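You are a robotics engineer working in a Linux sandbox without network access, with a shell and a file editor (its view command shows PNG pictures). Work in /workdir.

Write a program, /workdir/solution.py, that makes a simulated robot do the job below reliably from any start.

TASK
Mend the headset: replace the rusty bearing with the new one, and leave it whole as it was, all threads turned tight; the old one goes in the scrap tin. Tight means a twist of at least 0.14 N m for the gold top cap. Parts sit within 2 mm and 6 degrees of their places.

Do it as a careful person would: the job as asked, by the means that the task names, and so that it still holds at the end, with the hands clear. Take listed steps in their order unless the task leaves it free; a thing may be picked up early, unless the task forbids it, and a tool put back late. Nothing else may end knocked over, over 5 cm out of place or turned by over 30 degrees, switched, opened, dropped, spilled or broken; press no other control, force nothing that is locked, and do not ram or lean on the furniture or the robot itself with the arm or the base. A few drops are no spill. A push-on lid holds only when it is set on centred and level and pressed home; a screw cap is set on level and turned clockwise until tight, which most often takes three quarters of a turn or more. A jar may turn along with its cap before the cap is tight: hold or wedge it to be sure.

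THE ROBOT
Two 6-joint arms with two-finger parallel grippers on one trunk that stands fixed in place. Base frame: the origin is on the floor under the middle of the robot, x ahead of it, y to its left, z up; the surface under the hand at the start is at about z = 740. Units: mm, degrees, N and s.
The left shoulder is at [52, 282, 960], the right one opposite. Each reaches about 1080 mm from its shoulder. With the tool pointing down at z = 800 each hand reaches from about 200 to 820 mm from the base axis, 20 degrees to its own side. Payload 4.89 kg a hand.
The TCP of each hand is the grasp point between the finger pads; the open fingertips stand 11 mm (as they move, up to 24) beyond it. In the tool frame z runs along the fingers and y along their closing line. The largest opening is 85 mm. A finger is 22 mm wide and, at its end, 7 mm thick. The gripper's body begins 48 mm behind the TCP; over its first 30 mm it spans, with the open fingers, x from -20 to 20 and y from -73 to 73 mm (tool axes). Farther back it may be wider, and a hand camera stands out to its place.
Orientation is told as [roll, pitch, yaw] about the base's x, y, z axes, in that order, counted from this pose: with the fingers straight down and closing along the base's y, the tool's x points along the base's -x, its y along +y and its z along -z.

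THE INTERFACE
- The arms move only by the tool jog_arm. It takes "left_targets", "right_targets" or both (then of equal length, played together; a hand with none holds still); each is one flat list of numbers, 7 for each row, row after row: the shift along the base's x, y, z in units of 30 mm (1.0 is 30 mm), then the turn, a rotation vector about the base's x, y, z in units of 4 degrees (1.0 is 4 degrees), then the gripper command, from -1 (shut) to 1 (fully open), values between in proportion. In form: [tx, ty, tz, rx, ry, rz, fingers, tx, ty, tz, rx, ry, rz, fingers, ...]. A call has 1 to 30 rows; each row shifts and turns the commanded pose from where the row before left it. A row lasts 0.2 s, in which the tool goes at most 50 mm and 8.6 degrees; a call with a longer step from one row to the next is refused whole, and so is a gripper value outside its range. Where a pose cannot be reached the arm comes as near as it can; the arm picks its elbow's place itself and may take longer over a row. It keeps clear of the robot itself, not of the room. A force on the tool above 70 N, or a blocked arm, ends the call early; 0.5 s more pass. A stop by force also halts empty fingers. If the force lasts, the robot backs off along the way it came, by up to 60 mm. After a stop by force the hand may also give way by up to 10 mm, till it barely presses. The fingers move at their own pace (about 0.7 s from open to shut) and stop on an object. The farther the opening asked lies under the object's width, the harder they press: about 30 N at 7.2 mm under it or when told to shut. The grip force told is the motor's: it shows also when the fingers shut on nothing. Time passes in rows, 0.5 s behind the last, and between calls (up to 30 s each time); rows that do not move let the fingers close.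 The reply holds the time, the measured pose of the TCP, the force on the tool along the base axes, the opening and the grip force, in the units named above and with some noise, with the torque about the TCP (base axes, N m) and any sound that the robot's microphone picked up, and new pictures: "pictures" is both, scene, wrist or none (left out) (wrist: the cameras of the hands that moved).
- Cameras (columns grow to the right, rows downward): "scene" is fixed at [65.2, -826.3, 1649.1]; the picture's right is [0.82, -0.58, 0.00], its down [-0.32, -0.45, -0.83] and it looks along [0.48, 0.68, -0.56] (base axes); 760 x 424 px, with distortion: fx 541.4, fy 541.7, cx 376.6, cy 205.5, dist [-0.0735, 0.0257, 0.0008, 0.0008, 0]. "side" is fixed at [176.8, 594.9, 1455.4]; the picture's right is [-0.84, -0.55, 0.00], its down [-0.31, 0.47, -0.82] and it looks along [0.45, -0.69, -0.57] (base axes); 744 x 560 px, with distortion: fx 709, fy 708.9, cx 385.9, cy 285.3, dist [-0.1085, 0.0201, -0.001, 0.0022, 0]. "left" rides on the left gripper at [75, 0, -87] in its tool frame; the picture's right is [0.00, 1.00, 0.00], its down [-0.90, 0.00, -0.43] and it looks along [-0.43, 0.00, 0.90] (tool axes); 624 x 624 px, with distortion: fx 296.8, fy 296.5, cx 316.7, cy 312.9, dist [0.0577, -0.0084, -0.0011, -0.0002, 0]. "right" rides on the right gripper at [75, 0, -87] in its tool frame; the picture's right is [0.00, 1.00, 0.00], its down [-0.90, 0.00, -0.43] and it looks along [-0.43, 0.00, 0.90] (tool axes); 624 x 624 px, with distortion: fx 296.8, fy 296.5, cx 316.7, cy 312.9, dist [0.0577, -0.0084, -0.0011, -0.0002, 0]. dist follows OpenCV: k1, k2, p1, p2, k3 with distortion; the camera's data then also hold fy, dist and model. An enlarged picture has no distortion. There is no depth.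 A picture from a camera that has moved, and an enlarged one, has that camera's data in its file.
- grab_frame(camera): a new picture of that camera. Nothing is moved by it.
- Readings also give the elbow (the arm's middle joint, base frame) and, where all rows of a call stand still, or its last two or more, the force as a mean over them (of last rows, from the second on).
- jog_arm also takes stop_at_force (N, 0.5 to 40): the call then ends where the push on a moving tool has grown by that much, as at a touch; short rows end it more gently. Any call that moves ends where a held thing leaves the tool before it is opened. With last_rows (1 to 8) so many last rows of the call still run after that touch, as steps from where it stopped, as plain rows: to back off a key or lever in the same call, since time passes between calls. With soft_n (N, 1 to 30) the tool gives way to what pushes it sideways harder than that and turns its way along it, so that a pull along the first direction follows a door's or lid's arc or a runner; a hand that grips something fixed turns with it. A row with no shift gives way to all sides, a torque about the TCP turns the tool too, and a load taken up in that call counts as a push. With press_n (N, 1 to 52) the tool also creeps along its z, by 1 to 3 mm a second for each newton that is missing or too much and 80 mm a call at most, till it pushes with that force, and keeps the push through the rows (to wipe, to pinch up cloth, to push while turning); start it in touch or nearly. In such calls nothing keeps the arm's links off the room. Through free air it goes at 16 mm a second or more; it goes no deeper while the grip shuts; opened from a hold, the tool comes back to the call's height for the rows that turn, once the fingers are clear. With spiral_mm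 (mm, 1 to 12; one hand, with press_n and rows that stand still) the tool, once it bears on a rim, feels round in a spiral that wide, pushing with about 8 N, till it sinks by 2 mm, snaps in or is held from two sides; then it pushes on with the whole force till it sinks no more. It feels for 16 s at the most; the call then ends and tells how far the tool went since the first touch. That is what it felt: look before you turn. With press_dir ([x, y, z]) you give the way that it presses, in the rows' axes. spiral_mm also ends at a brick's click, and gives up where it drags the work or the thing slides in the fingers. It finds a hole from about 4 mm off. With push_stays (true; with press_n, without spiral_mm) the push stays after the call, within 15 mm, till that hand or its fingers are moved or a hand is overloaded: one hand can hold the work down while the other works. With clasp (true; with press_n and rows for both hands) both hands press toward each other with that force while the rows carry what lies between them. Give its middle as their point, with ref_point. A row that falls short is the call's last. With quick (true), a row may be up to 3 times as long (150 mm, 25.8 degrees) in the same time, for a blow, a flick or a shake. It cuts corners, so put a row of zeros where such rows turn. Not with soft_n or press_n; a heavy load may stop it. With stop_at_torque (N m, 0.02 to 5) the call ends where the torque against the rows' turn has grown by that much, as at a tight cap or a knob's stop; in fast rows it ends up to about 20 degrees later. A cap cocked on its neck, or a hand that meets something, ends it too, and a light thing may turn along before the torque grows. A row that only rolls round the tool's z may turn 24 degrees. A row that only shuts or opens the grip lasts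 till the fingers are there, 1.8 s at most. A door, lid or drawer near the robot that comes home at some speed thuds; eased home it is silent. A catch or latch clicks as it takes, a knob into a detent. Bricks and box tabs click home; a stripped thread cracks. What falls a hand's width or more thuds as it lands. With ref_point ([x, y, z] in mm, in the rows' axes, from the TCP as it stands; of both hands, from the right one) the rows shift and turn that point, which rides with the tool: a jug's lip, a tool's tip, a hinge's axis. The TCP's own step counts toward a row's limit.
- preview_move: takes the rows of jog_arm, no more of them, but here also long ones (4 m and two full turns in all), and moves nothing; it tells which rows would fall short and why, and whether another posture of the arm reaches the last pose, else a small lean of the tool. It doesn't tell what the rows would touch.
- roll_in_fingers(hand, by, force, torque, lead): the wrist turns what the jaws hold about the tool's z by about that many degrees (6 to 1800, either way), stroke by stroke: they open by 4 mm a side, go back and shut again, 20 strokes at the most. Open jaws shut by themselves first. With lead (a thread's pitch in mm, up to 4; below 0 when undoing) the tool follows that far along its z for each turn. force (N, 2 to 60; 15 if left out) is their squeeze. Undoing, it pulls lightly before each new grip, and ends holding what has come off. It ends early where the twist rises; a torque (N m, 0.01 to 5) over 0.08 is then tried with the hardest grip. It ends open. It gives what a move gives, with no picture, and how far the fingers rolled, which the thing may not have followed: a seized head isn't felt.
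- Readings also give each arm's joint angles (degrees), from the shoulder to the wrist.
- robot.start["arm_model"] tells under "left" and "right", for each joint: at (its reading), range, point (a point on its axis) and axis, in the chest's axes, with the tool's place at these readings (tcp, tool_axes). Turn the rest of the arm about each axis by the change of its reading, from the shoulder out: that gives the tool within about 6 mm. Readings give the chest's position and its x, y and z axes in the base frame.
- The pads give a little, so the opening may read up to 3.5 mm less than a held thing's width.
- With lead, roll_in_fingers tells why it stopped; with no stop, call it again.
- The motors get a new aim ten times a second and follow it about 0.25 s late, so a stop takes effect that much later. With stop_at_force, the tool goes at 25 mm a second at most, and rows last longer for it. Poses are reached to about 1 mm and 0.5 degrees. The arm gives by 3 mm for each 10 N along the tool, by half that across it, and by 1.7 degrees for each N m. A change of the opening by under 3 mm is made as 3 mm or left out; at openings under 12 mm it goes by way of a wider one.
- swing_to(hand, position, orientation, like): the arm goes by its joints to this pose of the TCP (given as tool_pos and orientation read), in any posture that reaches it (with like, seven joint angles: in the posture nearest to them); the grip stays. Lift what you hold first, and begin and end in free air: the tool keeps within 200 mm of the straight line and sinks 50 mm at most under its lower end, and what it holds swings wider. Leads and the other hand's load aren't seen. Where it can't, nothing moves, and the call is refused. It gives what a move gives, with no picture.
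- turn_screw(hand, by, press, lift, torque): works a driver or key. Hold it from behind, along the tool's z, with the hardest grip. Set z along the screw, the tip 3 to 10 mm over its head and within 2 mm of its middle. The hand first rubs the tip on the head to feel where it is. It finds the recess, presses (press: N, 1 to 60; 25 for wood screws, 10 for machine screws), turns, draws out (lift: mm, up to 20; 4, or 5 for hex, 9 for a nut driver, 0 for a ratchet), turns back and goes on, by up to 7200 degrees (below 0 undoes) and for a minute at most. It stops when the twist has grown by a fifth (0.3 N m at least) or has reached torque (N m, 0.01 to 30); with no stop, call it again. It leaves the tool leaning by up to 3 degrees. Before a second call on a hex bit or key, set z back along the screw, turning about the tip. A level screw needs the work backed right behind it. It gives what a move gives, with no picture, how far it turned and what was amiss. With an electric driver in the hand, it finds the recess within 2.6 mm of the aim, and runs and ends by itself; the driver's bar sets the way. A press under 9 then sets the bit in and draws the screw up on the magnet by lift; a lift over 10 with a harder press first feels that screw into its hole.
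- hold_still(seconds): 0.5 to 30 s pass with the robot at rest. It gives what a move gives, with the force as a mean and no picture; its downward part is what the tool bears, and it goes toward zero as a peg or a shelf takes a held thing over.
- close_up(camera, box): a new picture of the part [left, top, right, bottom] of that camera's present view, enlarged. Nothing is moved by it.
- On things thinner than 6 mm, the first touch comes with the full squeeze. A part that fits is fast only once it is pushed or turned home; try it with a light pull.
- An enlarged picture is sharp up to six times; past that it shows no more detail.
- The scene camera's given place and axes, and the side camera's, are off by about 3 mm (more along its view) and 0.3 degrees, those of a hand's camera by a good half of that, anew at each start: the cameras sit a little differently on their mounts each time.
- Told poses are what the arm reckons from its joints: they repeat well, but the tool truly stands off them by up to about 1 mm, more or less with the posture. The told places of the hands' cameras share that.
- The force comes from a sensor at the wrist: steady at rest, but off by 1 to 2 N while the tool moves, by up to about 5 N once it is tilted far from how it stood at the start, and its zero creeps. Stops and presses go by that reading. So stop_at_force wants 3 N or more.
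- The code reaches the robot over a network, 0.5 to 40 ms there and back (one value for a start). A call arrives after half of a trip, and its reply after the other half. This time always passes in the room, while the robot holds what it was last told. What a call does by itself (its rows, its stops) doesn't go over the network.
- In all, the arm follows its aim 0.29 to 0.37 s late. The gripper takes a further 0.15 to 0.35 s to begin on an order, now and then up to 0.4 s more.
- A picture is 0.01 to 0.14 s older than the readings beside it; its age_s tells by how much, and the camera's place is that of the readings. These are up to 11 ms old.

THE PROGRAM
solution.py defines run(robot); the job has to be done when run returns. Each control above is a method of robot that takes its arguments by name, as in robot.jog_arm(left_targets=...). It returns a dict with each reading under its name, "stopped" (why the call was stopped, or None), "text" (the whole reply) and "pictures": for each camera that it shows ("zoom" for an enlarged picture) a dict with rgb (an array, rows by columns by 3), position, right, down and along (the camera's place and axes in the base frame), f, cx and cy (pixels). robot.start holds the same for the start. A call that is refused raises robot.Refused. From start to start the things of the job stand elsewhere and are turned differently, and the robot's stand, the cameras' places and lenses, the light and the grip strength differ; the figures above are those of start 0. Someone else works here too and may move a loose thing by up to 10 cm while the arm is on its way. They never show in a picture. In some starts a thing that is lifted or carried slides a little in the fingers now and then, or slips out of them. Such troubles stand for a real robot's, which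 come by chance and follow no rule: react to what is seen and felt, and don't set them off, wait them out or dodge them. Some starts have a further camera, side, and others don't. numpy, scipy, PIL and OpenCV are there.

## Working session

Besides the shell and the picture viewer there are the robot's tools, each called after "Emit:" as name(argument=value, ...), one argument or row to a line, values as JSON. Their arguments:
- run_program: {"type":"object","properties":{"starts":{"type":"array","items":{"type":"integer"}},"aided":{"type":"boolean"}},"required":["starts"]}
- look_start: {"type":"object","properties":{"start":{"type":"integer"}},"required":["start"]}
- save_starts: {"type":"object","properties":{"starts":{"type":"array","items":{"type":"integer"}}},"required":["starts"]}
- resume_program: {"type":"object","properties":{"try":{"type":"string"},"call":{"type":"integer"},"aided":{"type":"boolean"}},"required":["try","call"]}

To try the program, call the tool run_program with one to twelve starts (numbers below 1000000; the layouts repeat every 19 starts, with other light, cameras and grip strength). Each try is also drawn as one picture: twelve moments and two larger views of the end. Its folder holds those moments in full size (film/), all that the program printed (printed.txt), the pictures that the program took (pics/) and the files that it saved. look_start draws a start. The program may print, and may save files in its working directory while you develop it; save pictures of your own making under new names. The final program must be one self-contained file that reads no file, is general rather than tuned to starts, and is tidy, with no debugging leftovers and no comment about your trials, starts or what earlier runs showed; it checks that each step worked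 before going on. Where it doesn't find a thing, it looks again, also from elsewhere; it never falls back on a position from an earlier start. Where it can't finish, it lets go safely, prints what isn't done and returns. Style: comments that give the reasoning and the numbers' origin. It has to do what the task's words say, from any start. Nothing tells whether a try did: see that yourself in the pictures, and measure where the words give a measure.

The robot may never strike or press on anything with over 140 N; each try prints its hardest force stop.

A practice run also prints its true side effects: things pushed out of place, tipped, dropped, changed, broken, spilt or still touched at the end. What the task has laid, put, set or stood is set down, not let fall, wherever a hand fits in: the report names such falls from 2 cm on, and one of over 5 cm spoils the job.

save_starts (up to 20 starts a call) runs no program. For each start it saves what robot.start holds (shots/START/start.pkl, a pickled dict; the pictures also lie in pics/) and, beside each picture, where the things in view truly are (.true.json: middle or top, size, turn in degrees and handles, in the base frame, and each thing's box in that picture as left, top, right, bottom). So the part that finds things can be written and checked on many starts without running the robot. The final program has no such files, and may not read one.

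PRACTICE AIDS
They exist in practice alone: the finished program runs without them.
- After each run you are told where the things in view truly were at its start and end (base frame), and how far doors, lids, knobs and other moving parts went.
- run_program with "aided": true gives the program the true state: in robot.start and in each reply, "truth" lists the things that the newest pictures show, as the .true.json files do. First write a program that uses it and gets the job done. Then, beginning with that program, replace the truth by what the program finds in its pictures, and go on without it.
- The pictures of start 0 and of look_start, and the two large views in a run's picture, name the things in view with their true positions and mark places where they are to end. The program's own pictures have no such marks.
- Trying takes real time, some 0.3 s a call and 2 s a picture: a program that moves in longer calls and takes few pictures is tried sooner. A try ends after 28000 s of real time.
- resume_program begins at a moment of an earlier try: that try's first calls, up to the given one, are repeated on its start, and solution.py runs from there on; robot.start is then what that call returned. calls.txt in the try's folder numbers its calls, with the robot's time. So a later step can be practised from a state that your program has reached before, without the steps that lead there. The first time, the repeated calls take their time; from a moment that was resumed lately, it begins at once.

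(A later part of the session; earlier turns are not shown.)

```bash
cd /workdir && ls && wc -l main.py main_v2.py && sed -n 1,420p main.py
```

```text
__pycache__
col0.py
col1.py
d.py
dims.json
exp1.py
exp2.py
exp3.py
footer.py
lg.sh
lib0.py
lib1.py
main.py
main_v1.py
main_v2.py
mk.sh
mont.py
ov.py
pics
pm.py
raw.py
runs
shots
solution.py
start0
stress.py
t1.py
t10.py
t11.py
t2.py
t3.py
t4.py
t5.py
t6.py
t7.py
t8.py
t9.py
tl.sh
toss.py
v
v1.py
vc.py
vis0.py
  1212 main.py
  1190 main_v2.py
  2402 total
"""Replace the rusty bearing of a bicycle headset.

One arm does the job, guided by its wrist camera and by touch. It unscrews the cap, lays cap, stem,
sleeve and cover on free bench, puts the rusty bearing in the tin and builds the stack up again on
the new bearing. Parts are found by fitting their outlines to colour masks; every height is counted
from a touch on the cap. A part that slips or has been moved is searched for and taken again.

Units are mm, degrees and N. The hand's frame equals the base frame when the fingers point down and
close along y: z runs from the fingers to the wrist and the camera sits on the -x side.
"""
from dataclasses import dataclass
from itertools import product

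import cv2
import numpy as np
from scipy.ndimage import binary_erosion, binary_fill_holes
from scipy.spatial.transform import Rotation

AHEAD, LEFT, UP = np.eye(3)
LEVEL = Rotation.identity()


class Failure(Exception):
    """The job cannot go on."""


class Slipped(Exception):
    """The part has left the fingers, or never came into them."""


# ---------------------------------------------------------------------------------------- geometry

def turn(degrees, axis=UP):
    return Rotation.from_rotvec(degrees * axis, degrees=True)


def wrap(degrees):
    return (degrees + 180) % 360 - 180


def direction(vector):
    return np.degrees(np.arctan2(vector[1], vector[0]))


def apart(a, b):
    """Distance seen from above."""
    return np.hypot(*(a - b)[:2])


def discs(*rings):
    """Points on circles about z, each given as (radius, height)."""
    angles = np.linspace(0, 2 * np.pi, 36, endpoint=False)
    return np.array([(r * np.cos(a), r * np.sin(a), z) for r, z in rings for a in angles])


def box(xs, ys, zs):
    return np.array([(x, y, z) for x in xs for y in ys for z in zs], float)


class Pose:
    def __init__(self, place, attitude=LEVEL):
        self.place, self.attitude = np.array(place, float), attitude
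        self.matrix = attitude.as_matrix()
        self.axis = self.matrix[:, 2]

    def __mul__(self, other):
        return Pose(self.apply(other.place), self.attitude * other.attitude)

    def inv(self):
        return Pose(-self.place @ self.matrix, self.attitude.inv())

    def apply(self, points):
        return self.place + points @ self.matrix.T

    def shifted(self, by):
        return Pose(self.place + by, self.attitude)

    def at_height(self, z):
        return self.shifted((z - self.place[2]) * UP)

    @property
    def tilt(self):
        return np.degrees(np.arccos(np.clip(self.axis[2], -1, 1)))

    @property
    def yaw(self):
        """The turn about z that remains when the tilt is undone."""
        _, _, z, w = self.attitude.as_quat()
        return wrap(2 * direction((w, z)))


def angle(a, b):
    """Between the attitudes of two poses."""
    return np.degrees((a.attitude * b.attitude.inv()).magnitude())


# --------------------------------------------------------------------------------------- the parts

class Shape:
    """What shows of a thing in its colour: convex bodies, less what is seen through all `bore` discs."""

    def __init__(self, colour, bodies, bore=()):
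        self.colour, self.bodies, self.bore = colour, bodies, bore
        self.points = np.vstack(bodies)
        self.middle = (self.points.min(0) + self.points.max(0)) / 2
        self.radius = np.hypot(*(self.points - self.middle)[:, :2].T).max()


def ring(colour, radius, bore, *heights):
    return Shape(colour, [discs(*((radius, z) for z in heights))], [discs((bore, z)) for z in heights])


@dataclass(frozen=True, eq=False)
class Hold:
    """A round wall that the jaws can take."""
    middle: np.ndarray   # in the part's frame
    width: float
    depth: float         # how far the fingertips may reach past the middle
    gap: float = 0.8     # and how far they stay over the bench


@dataclass(frozen=True, eq=False)
class Part:
    name: str
    shape: Shape   # about the middle of the part's own axis
    half: float    # half its height
    seat: float    # height of its middle over the bench when it is fitted
    hold: Hold
    rests: tuple   # (tilt, height of its middle) for each way it can lie
    underside: Shape = None   # what shows when it lies upside down, if that differs
    steel: np.ndarray = None  # points on bare steel that tell which way up it lies

    @property
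    def width(self):
        return self.hold.width

    @property
    def bite(self):
        """Height of the fingertips over its middle when it is held upright."""
        return self.hold.middle[2] - self.hold.depth

    def shown(self, pose):
        return self.underside if self.underside and pose.tilt > 100 else self.shape


# The sizes are those of the real parts, measured in pictures from the side and between the jaws.
# Each part is held as deep as its neighbours in the stack allow, so that it may slide a little.
CAP = Part('gold top cap', Shape('gold', [discs((17, -1.2), (17, 7.7), (14.5, 9.7))]),
           9.7, 184.4, Hold(3.2 * UP, 34, 5.8, 3.5), ((0, 9.7), (0, 1.2), (29, 9.3), (180, 9.7), (90, 17)),
           steel=discs((1, -9.7)))
# The stem: collar, arm (along -x), handlebar clamp and pinch lug. It can also be held by its arm.
STEM = Part('stem', Shape('black', [discs((17.6, -19.5), (17.6, 19.5)),
                                    turn(90, LEFT).apply(discs((13.8, -17), (13.8, -60))),
                                    turn(90, AHEAD).apply(discs((18.3, -19.4), (18.3, 19.4))) - 69.5 * AHEAD,
                                    box((15, 25.5), (-8, 8), (-17, 17))]),
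            20, 163, Hold(0 * UP, 36.5, 15), ((0, 20), (180, 20), (90, 19)),
            steel=box(np.arange(18, 25), (-10, -11, -12), (-11, 11)))   # bolt heads, on one side of the lug only
STEM_ARM = Hold(-34.5 * AHEAD, 28.4, 6)
SLEEVE = Part('red sleeve', ring('red', 17.05, 14.75, -7.5, 7.5),
              7.5, 135.5, Hold(0 * UP, 34.2, 6.3), ((0, 7.5), (90, 17)))
# The glossy cover's walls mirror the bench; only the faces that mirror the ceiling stand out.
COVER = Part('bearing cover', Shape('grey', [discs((22.7, 0.4), (17.3, 5.7))], [discs((14.6, 5.7))]),
             5.7, 122.3, Hold(-2.7 * UP, 45.4, 3.4), ((0, 5.7), (180, 5.7), (90, 22.7)), ring('grey', 22.7, 14.6, -5.7))
# Both faces of a bearing are alike. Of the new one, the blue seal shows.
RUSTY = Part('rusty bearing', ring('rust', 20.5, 16, -4, 4), 4, 115, Hold(0 * UP, 41, 9), ((0, 4), (90, 20.5)))
NEW = Part('new bearing', ring('seal', 19.7, 17.6, 4), 4, 115, Hold(0 * UP, 41, 9), ((0, 4), (90, 20.5)))

TIN = Shape('tin', [np.vstack([discs((9, 0), (9, 28)) + c for c in box((-46, 46), (-33.5, 33.5), (0,))])])
TIN_WALLS = np.array([(-52.5, -40, 28), (52.5, -40, 28), (52.5, 40, 28), (-52.5, 40, 28)])
TIN_FLOOR = 4
PEGS = 35                              # the top of the peg boards' pegs, on which a fallen part may lie
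BENCH = 740                            # as the task tells it; the touch on the cap then corrects it
TUBE_TOP, TUBE_RADIUS = 115, 23.5      # over the bench
STEERER_TOP, STEERER_WIDTH = 180, 28.6
PITCH = 1.0                            # of the cap's thread, which is some four and a half turns long
CAP_TIPS = 186.2                       # fingertips 3 mm over the stem, or they would drag it round with the cap
TIGHT, TIGHT_AIM = 0.14, 0.195         # N m: what is asked, and with room for the sensor's error


# ---------------------------------------------------------------------------------------- the hand

REACH, WRIST = 920, 242   # from the arm's model: shoulder to wrist when stretched, and wrist to TCP
STROKE = 330              # of the last joint's 350 degrees
LEANS = (-50, 60)         # about y: beyond these the camera, or the box opposite it, would meet the bench
SWAY = 45                 # about x: beyond this the lower finger would
TOUCH_GIVE = 1.3          # fingers and pads give this much before a touch is felt


def fingertip(opening):
    """How far the fingertips stand beyond the TCP: they swing on 57 mm links, from 11 mm when wide open."""
    return np.sqrt(57.13 ** 2 - (opening / 2 - 4.93) ** 2) - 32.04


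def hand_balls(opening):
    """Rows of (x, y, z, radius) that fill fingers, knuckles, body, wrist, camera and the box opposite it."""
    finger = [(-7.5, 3.5, 3.5, 3.5), (7.5, 3.5, 3.5, 3.5), (-6, 6, 20, 6), (6, 6, 20, 6),
              (0, 11, 38, 11), (0, 13, 65, 18)]
    return np.array([(x, side * (opening / 2 + y), z - fingertip(opening), r)
                     for x, y, z, r in finger for side in (-1, 1)]
                    + [(0, 0, 85, 38), (0, 0, 130, 45), (0, 0, 190, 48), (0, 0, WRIST, 58),
                       (-78, 0, 100, 26), (38, 0, 100, 24)])


def hand_outline(opening):
    """Convex bodies that cover what the wrist camera sees of its own gripper."""
    w, tip = opening / 2, fingertip(opening)
    bodies = [box((-22, 60), (-60, 60), (51, 60))]
    for side in (-1, 1):
        bodies.append(box((-13, 30), (side * (w - 1), side * (w + 10)), (-tip - 1.5, 15)))
        bodies.append(np.vstack([box((-16, 30), (side * (w - 1), side * (w + 22)), (16 - tip,)),
                                 box((-23, 30), (side * min(w - 1, 12), side * 80), (52,))]))
    return bodies


# ------------------------------------------------------------------------------------------ vision

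# Colours are told by u = log(red / green), v = log(blue / green) and l = log(green), each less the
# value for the bench's wood, which takes out exposure and colour cast. Typical (u, v): cap (0.13, -0.97),
# sleeve (1.33, -0.18), tin (0.8, 0.22), black parts (-0.13, 0.3), rust (0.35, -0.05), seal (-0.73, 0.88),
# or (-0.23, 0.5) from afar, head tube (-0.66, 0.25), its blue plate (-0.55, 0.53), green mat (-0.33, 0.18).
COLOURS = {
    'gold': lambda u, v, l: (v < -0.45) & (u < 0.55),
    'red': lambda u, v, l: (u > 0.55) & (u - 2.5 * v > 0.65),
    'tin': lambda u, v, l: (u > 0.45) & (u - 2.5 * v < 0.65),
    'black': lambda u, v, l: ((v > 0.13) | (l < -2.2)) & (u > -0.3) & (u < 0.15) & (l < -0.15),
    'grey': lambda u, v, l: (v > 0.15) & (u > -0.3) & (u < 0.15) & (l < -0.15),
    'steel': lambda u, v, l: (v > 0.15) & (l > -0.15),
    'rust': lambda u, v, l: (u > -0.05) & (u < 0.52) & (u + v > 0.15) & (l < -0.6),
    'seal': lambda u, v, l: (v > 0.44) & (v > 0.28 - 0.65 * u) & (l > -1.9),
    'stand': lambda u, v, l: (u < -0.44) & (v > 0.1),
    'bench': lambda u, v, l: (np.hypot(u, v) < 0.13) | (np.hypot(u + 0.33, v - 0.18) < 0.1),
}
RECOGNISED = 0.7   # agreement of outline and mask: above 0.85 for a part in plain view


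def tones(rgb):
    red, green, blue = np.log(cv2.GaussianBlur(rgb.astype(np.float32), (0, 0), 0.8) + 6).transpose(2, 0, 1)
    return np.dstack([red - green, blue - green, green])


def wood_tone(rgb):
    """The median of all that is bright and yellowish brown."""
    pixels = tones(rgb).reshape(-1, 3)
    u, v, l = pixels.T
    return np.median(pixels[(u > 0) & (u < 0.45) & (v < -0.2) & (v > -0.65) & (l > 4)], axis=0)


def lens(picture):
    return np.array([[picture['f'], 0, picture['cx']], [0, picture.get('fy', picture['f']), picture['cy']], [0, 0, 1]])


class Camera:
    def __init__(self, matrix, pose):
        self.focal, self.eye, self.rays = matrix[0, 0], pose.place, matrix @ pose.matrix.T

    def project(self, points):
        q = (points - self.eye) @ self.rays.T
        return q[..., :2] / np.maximum(q[..., 2:], 10)

    def along_sight(self, point, z):
        """Where the line of sight through a point is at height z."""
        return self.eye + (point - self.eye) * (z - self.eye[2]) / (point[2] - self.eye[2])

    def pixels_per_mm(self, point):
        return self.focal / np.linalg.norm(point - self.eye)


class View(Camera):
    """A picture without distortion. Pixels on the `hidden` bodies count neither for nor against a part."""
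    CELL = 2   # mm in a plan

    def __init__(self, picture, pose, wood, hidden):
        super().__init__(lens(picture), pose)
        rgb = picture['rgb']
        if 'dist' in picture:
            rgb = cv2.undistort(rgb, lens(picture), np.array(picture['dist']))
        self.tones = tones(rgb) - wood
        self.clear = np.ones(rgb.shape[:2], np.uint8)
        for body in hidden:
            cv2.fillConvexPoly(self.clear, cv2.convexHull(self.project(body).round().astype(np.int32)), 0)

    def mask(self, colour):
        mask = COLOURS[colour](*self.tones.transpose(2, 0, 1)).astype(np.uint8)
        return (mask if colour in ('seal', 'steel') else cv2.medianBlur(mask, 5)) * self.clear

    def sample(self, image, points):
        return cv2.remap(image.astype(np.float32), self.project(points).astype(np.float32), None, cv2.INTER_LINEAR)

    def share(self, colour, points):
        return self.sample(self.mask(colour), points[None]).mean()

    def patches(self, shape, near, within):
        """Places at the height of `near` where a patch of the shape's colour and size stands out, best first."""
        steps = np.arange(-within - 2 * shape.radius, within + 2 * shape.radius, self.CELL)
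        cells = near + np.dstack([*np.meshgrid(steps, steps), np.zeros((len(steps),) * 2)])
        plan = self.sample(self.mask(shape.colour), cells)
        size = int(1.6 * shape.radius / self.CELL)
        out = np.hypot(*np.mgrid[-size:size + 1, -size:size + 1]) * self.CELL / shape.radius
        inside, around = out < 1.1, (out > 1.25) & (out < 1.6)
        score = cv2.GaussianBlur(cv2.filter2D(plan, -1, inside / inside.sum() - around / around.sum()), (0, 0), 2)
        peaks = (score == cv2.dilate(score, np.ones((size, size)))) & (score > 0.03)
        places = [np.average(cells, (0, 1), 1e-9 + plan * (np.linalg.norm(cells - peak, axis=2) < 1.3 * shape.radius))
                  for peak in cells[peaks][np.argsort(-score[peaks])]]
        return [place for place in places if apart(place, near) < within]


class Window:
    """The piece of a view round a shape, as a coarse grid on which the shape can be drawn quickly."""
    SIZE = 72
    GRID = np.mgrid[:SIZE, :SIZE][::-1].reshape(2, -1).astype(np.float32)

    def __init__(self, view, shape, pose):
        self.view, self.shape = view, shape
        pixels, per_mm = view.project(pose.apply(shape.points)), view.pixels_per_mm(pose.place)
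        self.cell = (np.ptp(pixels, axis=0).max() + 30 * per_mm) / self.SIZE
        self.origin = (pixels.min(0) + pixels.max(0) - self.SIZE * self.cell) / 2
        self.mm = self.cell / per_mm
        at = (self.GRID.T * self.cell + self.origin).astype(np.float32).reshape(self.SIZE, self.SIZE, 2)
        clear, seen = (cv2.remap(cv2.GaussianBlur(image.astype(np.float32), (0, 0), self.cell / 2), at, None,
                                 cv2.INTER_LINEAR) for image in (view.clear, view.mask(shape.colour)))
        self.clear = clear > 0.97
        self.seen = seen * self.clear
        if not shape.bore:   # holes in the mask are glare, lettering, contents or the stem's bores
            self.seen[binary_erosion(binary_fill_holes(self.seen > 0.25), iterations=2)] = 1

    def outside(self, pose):
        """How many cells each cell lies outside the shape's outline; negative inside."""
        def distance(body):
            corners = (self.view.project(pose.apply(body)) - self.origin) / self.cell
            hull = cv2.convexHull(corners.astype(np.float32))[:, 0]
            normals = (np.roll(hull, -1, 0) - hull)[:, ::-1] * np.float32([1, -1])
            normals /= np.linalg.norm(normals, axis=1, keepdims=True) + 1e-9
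            return (normals @ self.GRID - (normals * hull).sum(1, keepdims=True)).max(0)

        outside = np.min([distance(body) for body in self.shape.bodies], axis=0)
        if self.shape.bore:
            outside = np.maximum(outside, -np.max([distance(end) for end in self.shape.bore], axis=0))
        return outside.reshape(self.SIZE, self.SIZE)

    def misfit(self, pose, blur):
        drawn = (0.5 - 0.5 * np.tanh(self.outside(pose) / 0.7)) * self.clear
        return cv2.GaussianBlur(drawn - self.seen, (0, 0), blur).ravel()

    def overlap(self, pose):
        """Twice the cells that outline and mask share, and the cells of both. A half hidden outline counts against."""
        outside = self.outside(pose)
        drawn, seen = (outside < 0) & self.clear, (self.seen > 0.5) & (outside * self.mm < 6)
        return 2 * (drawn & seen).sum(), max(drawn.sum() + seen.sum(), (outside < 0).sum(), 1)


def fit(views, shape, pose, free, frame=LEVEL):
    """Move a shape onto its masks by damped least squares, from blurred to sharp.

    `free` names the ways it may move: along (x, y, z) and about (a, b, c) the axes of `frame`.
    Returns the pose and how well outlines and masks agree, from 0 to 1.
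    """
    windows = [Window(view, shape, pose) for view in views]
    # Two degrees move a part's rim about as far as a millimetre does.
    ways = np.kron(np.diag([1, 2]), frame.as_matrix().T)[['xyzabc'.index(way) for way in free]]

    def moved(step):
        return Pose(pose.place + step[:3], Rotation.from_rotvec(step[3:], degrees=True) * pose.attitude)

    def misfit(at):
        return np.concatenate([window.misfit(at, blur) for window in windows])

    for blur in (3, 1, 0.3):
        for _ in range(10):
            error = misfit(pose)
            slopes = np.array([misfit(moved(0.2 * way)) - error for way in ways]) / 0.2
            normal = slopes @ slopes.T
            step = -np.linalg.solve(normal + (1e-3 * blur * normal.trace() + 1e-6) * np.eye(len(ways)), slopes @ error)
            pose = moved(step / max(1, np.abs(step).max() / 5) @ ways)
            if np.abs(step).max() < 0.1 * blur:
                break
    return pose, np.divide(*np.sum([window.overlap(pose) for window in windows], axis=0))


def best(fits):
    return max(fits, key=lambda found: found[1])


def recognise(part, views, place, bench):
    """The pose of a part that lies about here, and the agreement: each way it can rest is tried."""
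    def settle(start, height):
        shape = part.shown(start)
        pose, agreement = fit(views, shape, start, 'xyzc')
        lift = pose.place[2] - bench - height
        if not 3 < lift < PEGS:   # on the bench, whose height is known better than the camera can tell
            pose, agreement = fit(views, shape, pose.at_height(bench + height + PEGS * (lift > 3)), 'xyc')
        if len(views) > 1:
            propped, better = fit(views, shape, pose, 'xyzabc')
            if better - 0.03 > agreement and -3 < propped.place[2] - bench - height < PEGS:
                pose, agreement = propped, better - 0.03
        steel = [] if part.steel is None else [point for point in pose.apply(part.steel) if point[2] > pose.place[2] + 4]
        if steel:
            agreement += np.clip(np.mean([view.share('steel', np.array(steel)) for view in views]) - 0.1, -0.1, 0.1) / 4
        return pose, agreement

    fits = []
    for tilt, height in part.rests:
        attitudes = [turn(yaw) * turn(tilt, AHEAD) for yaw in range(0, 360, 15)]
        shape = part.shown(Pose(place, attitudes[0]))
        starts = [Pose(place - attitude.apply(shape.middle), attitude) for attitude in attitudes]
        window = Window(views[0], shape, starts[0])
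        first = np.argmin([np.square(window.misfit(start, 3)).sum() for start in starts])
        # A blurred outline tells its direction but hardly one end from the other.
        fits += [settle(starts[first - back], height) for back in ((0, 12) if tilt % 180 or part is STEM else (0,))]
    return best(fits)


# ----------------------------------------------------------------------------------------- the arm

class Arm:
    def __init__(self, robot, side):
        self.robot, self.side, self.reply = robot, side, robot.start
        model, picture = robot.start['arm_model'][side], robot.start['pictures'][side]
        self.shoulder = np.add(robot.start['chest position'], model['point'][0])
        self.roll_sense = np.sign(model['axis'][-1][2])
        self.lens, self.size = lens(picture), picture['rgb'].shape[1::-1]
```

```bash
cd /workdir && sed -n 420,820p main.py
```

```text
        self.lens, self.size = lens(picture), picture['rgb'].shape[1::-1]
        axes = np.transpose([picture['right'], picture['down'], picture['along']])
        self.mount = self.pose.inv() * Pose(picture['position'], Rotation.from_matrix(axes))
        self.wood = wood_tone(picture['rgb'])
        self.aim = self.pose   # the commanded pose, from which rows count
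        self.fingers = 1.0
        self.load = None   # the opening at which a part is held

    def read(self, name):
        return np.array(self.reply[f'{self.side}_{name}'], float)

    @property
    def pose(self):
        return Pose(self.read('tool_pos'), Rotation.from_euler('xyz', self.read('orientation'), degrees=True))

    @property
    def opening(self):
        return float(self.read('gripper_width'))

    @property
    def wound(self):
        """How far the last joint has turned the hand anticlockwise from the middle of its range."""
        return self.roll_sense * self.read('joint angles')[-1]

    def bearing(self, place):
        """Roughly the hand's yaw at this place when the last joint is in the middle of its range."""
        return direction(place - self.shoulder)

    def spare_reach(self, pose):
        return REACH - np.linalg.norm(pose.apply(WRIST * UP) - self.shoulder)

    def wrist_height(self, pose):
        """Of the joint 100 mm behind the wrist, which dips when the hand points away from the robot."""
        back = np.cross(pose.axis, turn(self.bearing(pose.place)).apply(LEFT))
        return pose.apply(WRIST * UP)[2] + 100 * back[2] / np.linalg.norm(back)

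    def within_reach(self, pose):
        """The pose, drawn toward the shoulder at the same height if it is too far out."""
        while self.spare_reach(pose) < 0:
            pose = pose.shifted(turn(self.bearing(pose.place)).apply(-2 * AHEAD))
        return pose

    def play(self, rows, **options):
        """Run rows of (shift in mm, turn in degrees); returns whether they were stopped."""
        for first in range(0, len(rows), 30):
            targets = []
            for row in rows[first:first + 30]:
                targets += [*(row / (30, 30, 30, 4, 4, 4)).tolist(), self.fingers]
                self.aim = Pose(self.aim.place + row[:3], Rotation.from_rotvec(row[3:], degrees=True) * self.aim.attitude)
            self.reply = self.robot.jog_arm(**{f'{self.side}_targets': targets}, **options)
            stopped, error = self.reply['stopped'], self.pose.place - self.aim.place
            if stopped or 'press_n' in options or np.linalg.norm(error) > 8 or angle(self.pose, self.aim) > 2:
                self.aim = self.pose
            elif np.linalg.norm(self.read('contact_force')) < 2.5:
                # The joints stick, so each move ends some 0.3 mm off by chance: believe only a part of the error.
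                self.aim = self.aim.shifted(0.4 * error)
            if self.load and (self.opening < self.load - 4 or 'left the tool' in (stopped or '')):
                self.load = None
                raise Slipped
            if stopped:
                return True
        return False

    def rest(self, rows=2, **options):
        return self.play([np.zeros(6)] * rows, **options)

    def move(self, *goals, step=40, **options):
        """Go through the poses on straight lines, turning whichever way keeps the last joint in range."""
        def coordinates(pose, wound=0):
            middle = self.bearing(pose.place) + wound
            lean = (pose.attitude * turn(-pose.yaw)).as_rotvec(degrees=True)
            return np.r_[pose.place, lean, middle + wrap(pose.yaw - middle)]

        last, start, rows = self.aim, coordinates(self.aim, self.wound), []
        for goal in goals:
            # Sticking joints overshoot a turn of under half a degree, so it is left out.
            end = coordinates(goal) if angle(goal, last) > 0.5 else np.r_[goal.place, start[3:]]
            way = np.abs(end - start)
            count = max(np.linalg.norm(way[:3]) / step, (np.linalg.norm(way[3:6]) + way[6]) / 8)
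            for at in np.linspace(start, end, int(count) + 2)[1:]:
                pose = Pose(at[:3], Rotation.from_rotvec(at[3:6], degrees=True) * turn(at[6]))
                rows.append(np.r_[pose.place - last.place, (pose.attitude * last.attitude.inv()).as_rotvec(degrees=True)])
                last = pose
            start = end
        return self.play(rows, **options)

    def shift(self, by, **options):
        return self.move(self.aim.shifted(by), **options)

    def feel_down(self, expected, beyond, force=4):
        """Sink till something is touched: briskly to 5 mm over the expected height, then at 7 mm a second."""
        pose = self.aim
        if pose.place[2] > expected + 6 and self.move(pose.at_height(expected + 5), step=5, stop_at_force=force + 4):
            return True
        return self.move(pose.at_height(expected - beyond), step=1.5, stop_at_force=force)

    def roll(self, degrees, pitch=0.0, step=23.9, **options):
        """Turn about the vertical, rising or sinking with a thread of that pitch."""
        count = int(abs(degrees) / step) + 1
        return self.play([np.r_[0, 0, pitch / 360, 0, 0, 1] * degrees / count] * count, **options)

    def wind_to(self, degrees):
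        self.roll(degrees - self.wound)

    def open_to(self, opening):
        self.load = None
        fingers = opening / 42.5 - 1
        if fingers != self.fingers:
            self.fingers = fingers
            self.rest(1)

    def grip(self, width):
        self.load, self.fingers = None, -1
        if self.rest(1):   # a jolt has halted the fingers
            self.rest(3)
        if not -4 < self.opening - width < 3:   # the pads give by up to 3.5 mm
            raise Slipped
        self.load = self.opening

    def view(self, picture, hidden=()):
        hand = self.pose
        return View(picture, hand * self.mount, self.wood, [*map(hand.apply, hand_outline(self.opening)), *hidden])

    def look(self, hidden=()):
        return self.view(self.robot.grab_frame(camera=self.side)['pictures'][self.side], hidden)

    def look_at(self, place, radius, hidden=()):
        """An enlarged view of that much room round a place."""
        camera = Camera(self.lens, self.pose * self.mount)
        half = np.clip(1.2 * radius * camera.pixels_per_mm(place), 52, min(self.size) / 2)
        middle = np.clip(camera.project(place), half, np.subtract(self.size, half))
        reply = self.robot.close_up(camera=self.side, box=[int(edge) for edge in (*(middle - half), *(middle + half))])
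        return self.view(reply['pictures']['zoom'], hidden)


# ----------------------------------------------------------------------------------------- the job

ATTEMPTS = 12   # setting a tumbled stem right can take four
HOVER = 45   # the hand looks at a part from this far back; it also clears the tin's 28 mm walls


class Job:
    def __init__(self, robot):
        self.arms = [Arm(robot, side) for side in ('left', 'right')]
        self.arm = None
        self.foot = None      # where the steerer's axis meets the bench
        self.heading = 0.0    # the stem's yaw as it was found
        self.stack = [RUSTY, COVER, SLEEVE, STEM, CAP]
        self.loose = {}       # the last known pose of each part that is neither fitted nor held
        self.tin = None
        self.plan = None      # a view of the bench in front of the headset, and its bare pixels
        self.spots = []       # bare places on the bench
        self.grip = None      # the held part's pose in the hand
        self.misses = []      # (place, hand's yaw) of grasps that failed
        self.unsure = set()   # loose parts that have fallen or toppled since they were seen

    @property
    def bench(self):
        return self.foot[2]

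    @property
    def facing(self):
        """The hand's yaw at the headset: the jaws close across the stem, the camera is on the robot's side."""
        return wrap(2 * self.heading) / 2

    @property
    def stack_top(self):
        return self.stack[-1].seat + self.stack[-1].half if self.stack else TUBE_TOP

    def seated(self, part):
        return Pose(self.foot + part.seat * UP, turn(self.heading))

    def on_axis(self, tip_height, opening):
        """The hand over the steerer, its fingertips that high over the bench."""
        return Pose(self.foot + (tip_height + fingertip(opening)) * UP, turn(self.facing))

    def tip_height(self):
        return self.arm.pose.place[2] - fingertip(self.arm.opening) - self.bench

    # ---- keeping clear

    def known_bodies(self, but=None):
        """The headset and the loose parts, as convex bodies."""
        poses = {**{part: self.seated(part) for part in self.stack}, **self.loose}
        return [self.foot + discs((TUBE_RADIUS, 0), (TUBE_RADIUS, TUBE_TOP)),
                self.foot + discs((STEERER_WIDTH / 2 + 1, TUBE_TOP), (STEERER_WIDTH / 2 + 1, STEERER_TOP + 1))] + [
            pose.apply(1.08 * body) for part, pose in poses.items() if part is not but for body in part.shape.bodies]

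    def obstacles(self, but=None):
        """Rows of (x, y, top, radius): posts standing on the bench that fill all that is known."""
        posts = [(*(body.min(0) + body.max(0))[:2] / 2, body[:, 2].max(), np.hypot(*np.ptp(body, axis=0)[:2]) / 2.6)
                 for body in self.known_bodies(but)]
        if self.tin:
            corners = self.tin.apply(TIN_WALLS)
            posts += [(*point, 3) for a, b in zip(corners, np.roll(corners, 1, 0)) for point in np.linspace(a, b, 16)]
        return np.array(posts)

    def is_bare(self, place):
        view, bare = self.plan
        patch = np.r_[place[:2], self.bench] + discs(*((radius, 0) for radius in range(4, 44, 3)))
        return view.sample(bare, patch[None]).mean() > 0.97

    def choose(self, part, options, room):
        """Of (cost, hand pose, opening, ...), the cheapest that is in reach and leaves `room` round the hand."""
        arm, posts, best, least = self.arm, self.obstacles(but=part), None, 300
        load = np.c_[self.grip.apply(part.shape.points), 0 * part.shape.points[:, 0]][::6] if arm.load else np.empty((0, 4))
        for cost, hand, opening, *more in sorted(options, key=lambda option: option[0]):
            if cost >= least:
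                break
            # Leaning by more than 45 degrees brings the hand's body down to the height of the pegs.
            if (abs(wrap(hand.yaw - arm.bearing(hand.place))) > 145 or arm.wrist_height(hand) < self.bench + 95
                    or hand.tilt > 46 and not self.is_bare(hand.apply(100 * UP))):
                continue
            way = (hand, hand.shifted(HOVER * hand.axis))
            balls = np.vstack([hand_balls(opening), load])
            gaps = np.array([pose.apply(balls[:, :3]) for pose in way])[:, :, None] - posts[:, :3]
            beside, above = np.hypot(gaps[..., 0], gaps[..., 1]) - posts[:, 3], gaps[..., 2]
            clearance = (np.maximum(beside, above) - balls[:, 3:]).min()
            reach = min(map(arm.spare_reach, way))
            cost += 2 * max(0, room - clearance) + 20 * max(0, 2 - clearance) + 40 * max(0, 4 - reach)
            if cost < least:
                best, least = (hand, opening, *more), cost
        if best is None:
            raise Failure(f'the hand cannot get at the {part.name}')
        return best

    def travel(self, goal, part=None):
        """Go up, across and down, with the fingers and any held part passing 10 mm over the headset."""
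        arm, start = self.arm, self.arm.aim
        hang = fingertip(0)
        if part:
            hang = max([hang] + [hand.place[2] - self.lowest(part, hand) for hand in (start, goal)])
        cruise = self.bench + max(self.stack_top, STEERER_TOP) + 10 + hang
        via = [pose.at_height(cruise) for pose in (start, goal) if pose.place[2] < cruise]
        if apart(start.place, goal.place) < 8 and angle(start, goal) < 8:
            via = []
        if arm.move(*map(arm.within_reach, via + [goal])):
            raise Failure('the arm met something on its way')

    def lowest(self, part, hand):
        """The height of the held part's lowest point."""
        solid = np.vstack([part.shape.points, discs((3 if part is CAP else 16, -part.half))])
        return (hand * self.grip).apply(solid)[:, 2].min()

    # ---- finding things

    def lookouts(self):
        """Views of the bench: those of the start, then from farther and farther out with the hands tipped ahead."""
        for arm in self.arms:
            yield arm, arm.view(arm.robot.start['pictures'][arm.side])
        for x, y in ((420, 330), (600, 250), (450, 600)):
            for arm in self.arms:
                arm.move(Pose((x, np.copysign(y, arm.shoulder[1]), 1180), turn(-20, LEFT)))
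                yield arm, arm.look()

    def find_headset(self):
        """The cap is the gold disc that has a green tube under it."""
        for arm, view in self.lookouts():
            for place in view.patches(CAP.shape, np.array([650, 0, BENCH + CAP.seat]), 700)[:6]:
                cap, agreement = fit([view], CAP.shape, Pose(place), 'xy')
                foot = cap.place - CAP.seat * UP
                if agreement > RECOGNISED and view.share('stand', foot + discs((15, 0), (30, 0), (12, 50))) > 0.2:
                    self.foot = foot
                    return
        raise Failure('the headset is nowhere to be seen')

    def engage(self, places):
        """Work with the arm that has most reach to spare at these places; the other stands aside."""
        self.arm, idle = sorted(self.arms, key=lambda arm: -min(arm.spare_reach(Pose(place)) for place in places))
        for arm in (idle, self.arm):
            if arm.aim.place[2] < self.bench + 300:
                arm.move(arm.within_reach(arm.aim.at_height(self.bench + 310)))
        idle.move(Pose((380, np.copysign(560, idle.shoulder[1]), 1200)))

    def stations(self, place):
        """Wide views of a place from several sides, so that the headset cannot hide the same spot in all."""
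        for offset in ((-20, 0), (-20, -140), (-20, 140), (-170, 0), (90, 0)):
            self.travel(Pose(np.r_[place[:2] + offset, self.bench + 310]))
            yield self.arm.look(self.known_bodies())

    def survey(self):
        """Find the stem's heading, bare bench, the tin and the new bearing; then settle which arm works."""
        self.engage([self.on_axis(self.stack_top, 0).place])
        self.travel(Pose(self.foot + (-110, 0, 310)))
        view = self.arm.look_at(self.seated(STEM).place, 110)
        cap, _ = fit([view], CAP.shape, self.seated(CAP), 'xy')
        self.foot = cap.place - CAP.seat * UP
        stem, agreement = best(fit([view], STEM.shape, Pose(self.seated(STEM).place, turn(yaw)), 'c')
                               for yaw in range(0, 360, 30))
        if agreement < RECOGNISED:
            raise Failure('the stem is not on the headset')
        self.heading = stem.yaw
        self.find_spots(self.arm.look())
        self.find_tin(self.foot)
        self.loose[NEW] = self.find(NEW, self.foot)
        # The hand may lean for the tin, which gains it some 90 mm.
        self.engage([self.on_axis(self.stack_top + 10, 0).place, self.loose[NEW].place + 60 * UP,
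                     self.tin.place + turn(direction(self.tin.place)).apply(-90 * AHEAD)])

    def find_spots(self, view):
        """Bare bench is wood or mat without the sharp edges that peg boards of the same wood have."""
        light = view.tones[..., 2]
        edges = np.abs(light - cv2.GaussianBlur(light, (0, 0), 4)) > 0.15
        self.plan = view, view.mask('bench') * ~edges
        self.spots = list(filter(self.is_bare, (self.foot + turn(bearing).apply(radius * AHEAD)
                                                for radius in (150, 190, 230) for bearing in range(90, 271, 15))))
        if len(self.spots) < 4:
            raise Failure('there is no bare bench to lay the parts on')

    def see_tin(self, place):
        view = self.arm.look_at(place, 110)
        tin, agreement = best(fit([view], TIN, Pose(np.r_[place[:2], self.bench], turn(yaw)), 'xyc')
                              for yaw in range(0, 180, 45))
        if agreement > 0.92:   # a red cloth of about its size comes up to 0.88
            self.tin = tin
        return agreement > 0.92

    def find_tin(self, near):
        for view in self.stations(near):
            if any(self.see_tin(place) for place in view.patches(TIN, np.r_[near[:2], self.bench + 14], 330)[:3]):
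                return
        raise Failure('the scrap tin is nowhere to be seen')

    def glance(self, part, place):
        return self.arm.look_at(place, part.shape.radius + 25, self.known_bodies(but=part))

    def examine(self, part, place):
        """Recognise a part in two views from above, which gives its height. Neither looks past the headset."""
        views, camera = [], self.arm.mount.place
        for side in (-70, 70):
            eye = place + turn(direction(place - self.foot) + side).apply(60 * AHEAD)
            self.travel(Pose(eye - camera).at_height(self.bench + 235))
            views.append(self.glance(part, place))
        return recognise(part, views, place, self.bench)

    def find(self, part, near):
        """Search the bench for a part. Like parts of other jobs stand farther off, so near comes first."""
        for within, needed in ((220, 0.8), (450, 0.85), (220, RECOGNISED)):
            for view in self.stations(near):
                places = view.patches(part.shape, np.r_[near[:2], self.bench + 2 * part.half], within)[:4]
                hints = [recognise(part, [self.glance(part, place)], place, self.bench) for place in places]
                for hint, agreement in sorted(hints, key=lambda found: -found[1]):
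                    if agreement > needed - 0.15:
                        pose, agreement = self.examine(part, hint.apply(part.shape.middle))
                        if agreement > needed:
                            self.unsure.discard(part)
                            return pose
        raise Failure(f'the {part.name} is nowhere to be seen')

    def locate(self, part):
        """Hover over a loose part and return its pose; if it no longer lies as it did, search for it."""
        pose = self.loose.pop(part)
        for searches in range(ATTEMPTS):
            if searches or part in self.unsure:
                pose = self.find(part, pose.place)
                searches += 1
            hand, opening, _ = self.plan_grasp(part, pose)
            self.arm.open_to(opening)
            self.travel(hand.shifted(HOVER * hand.axis))
            views, shape = [self.glance(part, pose.apply(part.shape.middle))], part.shown(pose)
            seen, agreement = fit(views, shape, pose, 'xyc')
            toppled = not searches and fit(views, shape, seen, 'xyzabc')[1] > agreement + 0.03
            if agreement > RECOGNISED - 0.1 * (searches > 0) and apart(seen.place, pose.place) < 8 and not toppled:
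                return seen
        raise Failure(f'the {part.name} does not stay where it was seen')

    def gauge_headset(self):
        """Find the steerer's axis and the bench's height as the arm itself reckons them.

        A camera that sits off its told place shifts the cap one way in the first view and the other way
        after half a turn of the hand. That gives both the axis and the camera's place.
        """
        arm, sightings = self.arm, []
        arm.open_to(0)
        self.travel(self.on_axis(self.stack_top + 16, 0))
        for wound in (180 - STROKE / 2, -STROKE / 2):
            arm.open_to(CAP.width + 12)
            arm.wind_to(wound)
            arm.rest()
            cap, agreement = fit([arm.look_at(self.seated(CAP).place, 50)], CAP.shape, self.seated(CAP), 'xyz')
            if agreement < 0.85:
                raise Failure('the cap does not look as it should')
            sightings.append((cap.place, arm.pose.matrix))
            if len(sightings) == 1:
                self.foot = cap.place - CAP.seat * UP
                self.foot[2] += self.feel_cap()
        height = self.seated(CAP).place[2]
        solution = np.linalg.lstsq(np.vstack([np.c_[AHEAD, LEFT, -axes] for _, axes in sightings]),
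                                   np.concatenate([place - height * UP for place, _ in sightings]), rcond=None)[0]
        self.foot[:2] = solution[:2]
        arm.mount = arm.mount.shifted(solution[2:])

    def feel_cap(self):
        """How far the cap's top stands over its proper height, felt with shut fingers."""
        arm = self.arm
        above = Pose(self.on_axis(self.stack_top + 14, 0).place, arm.aim.attitude)
        arm.move(arm.within_reach(above))
        arm.open_to(0)
        if not arm.feel_down(above.place[2] - 14, 8):
            raise Failure('the cap is not where it was seen')
        excess = self.tip_height() + TOUCH_GIVE - self.stack_top
```

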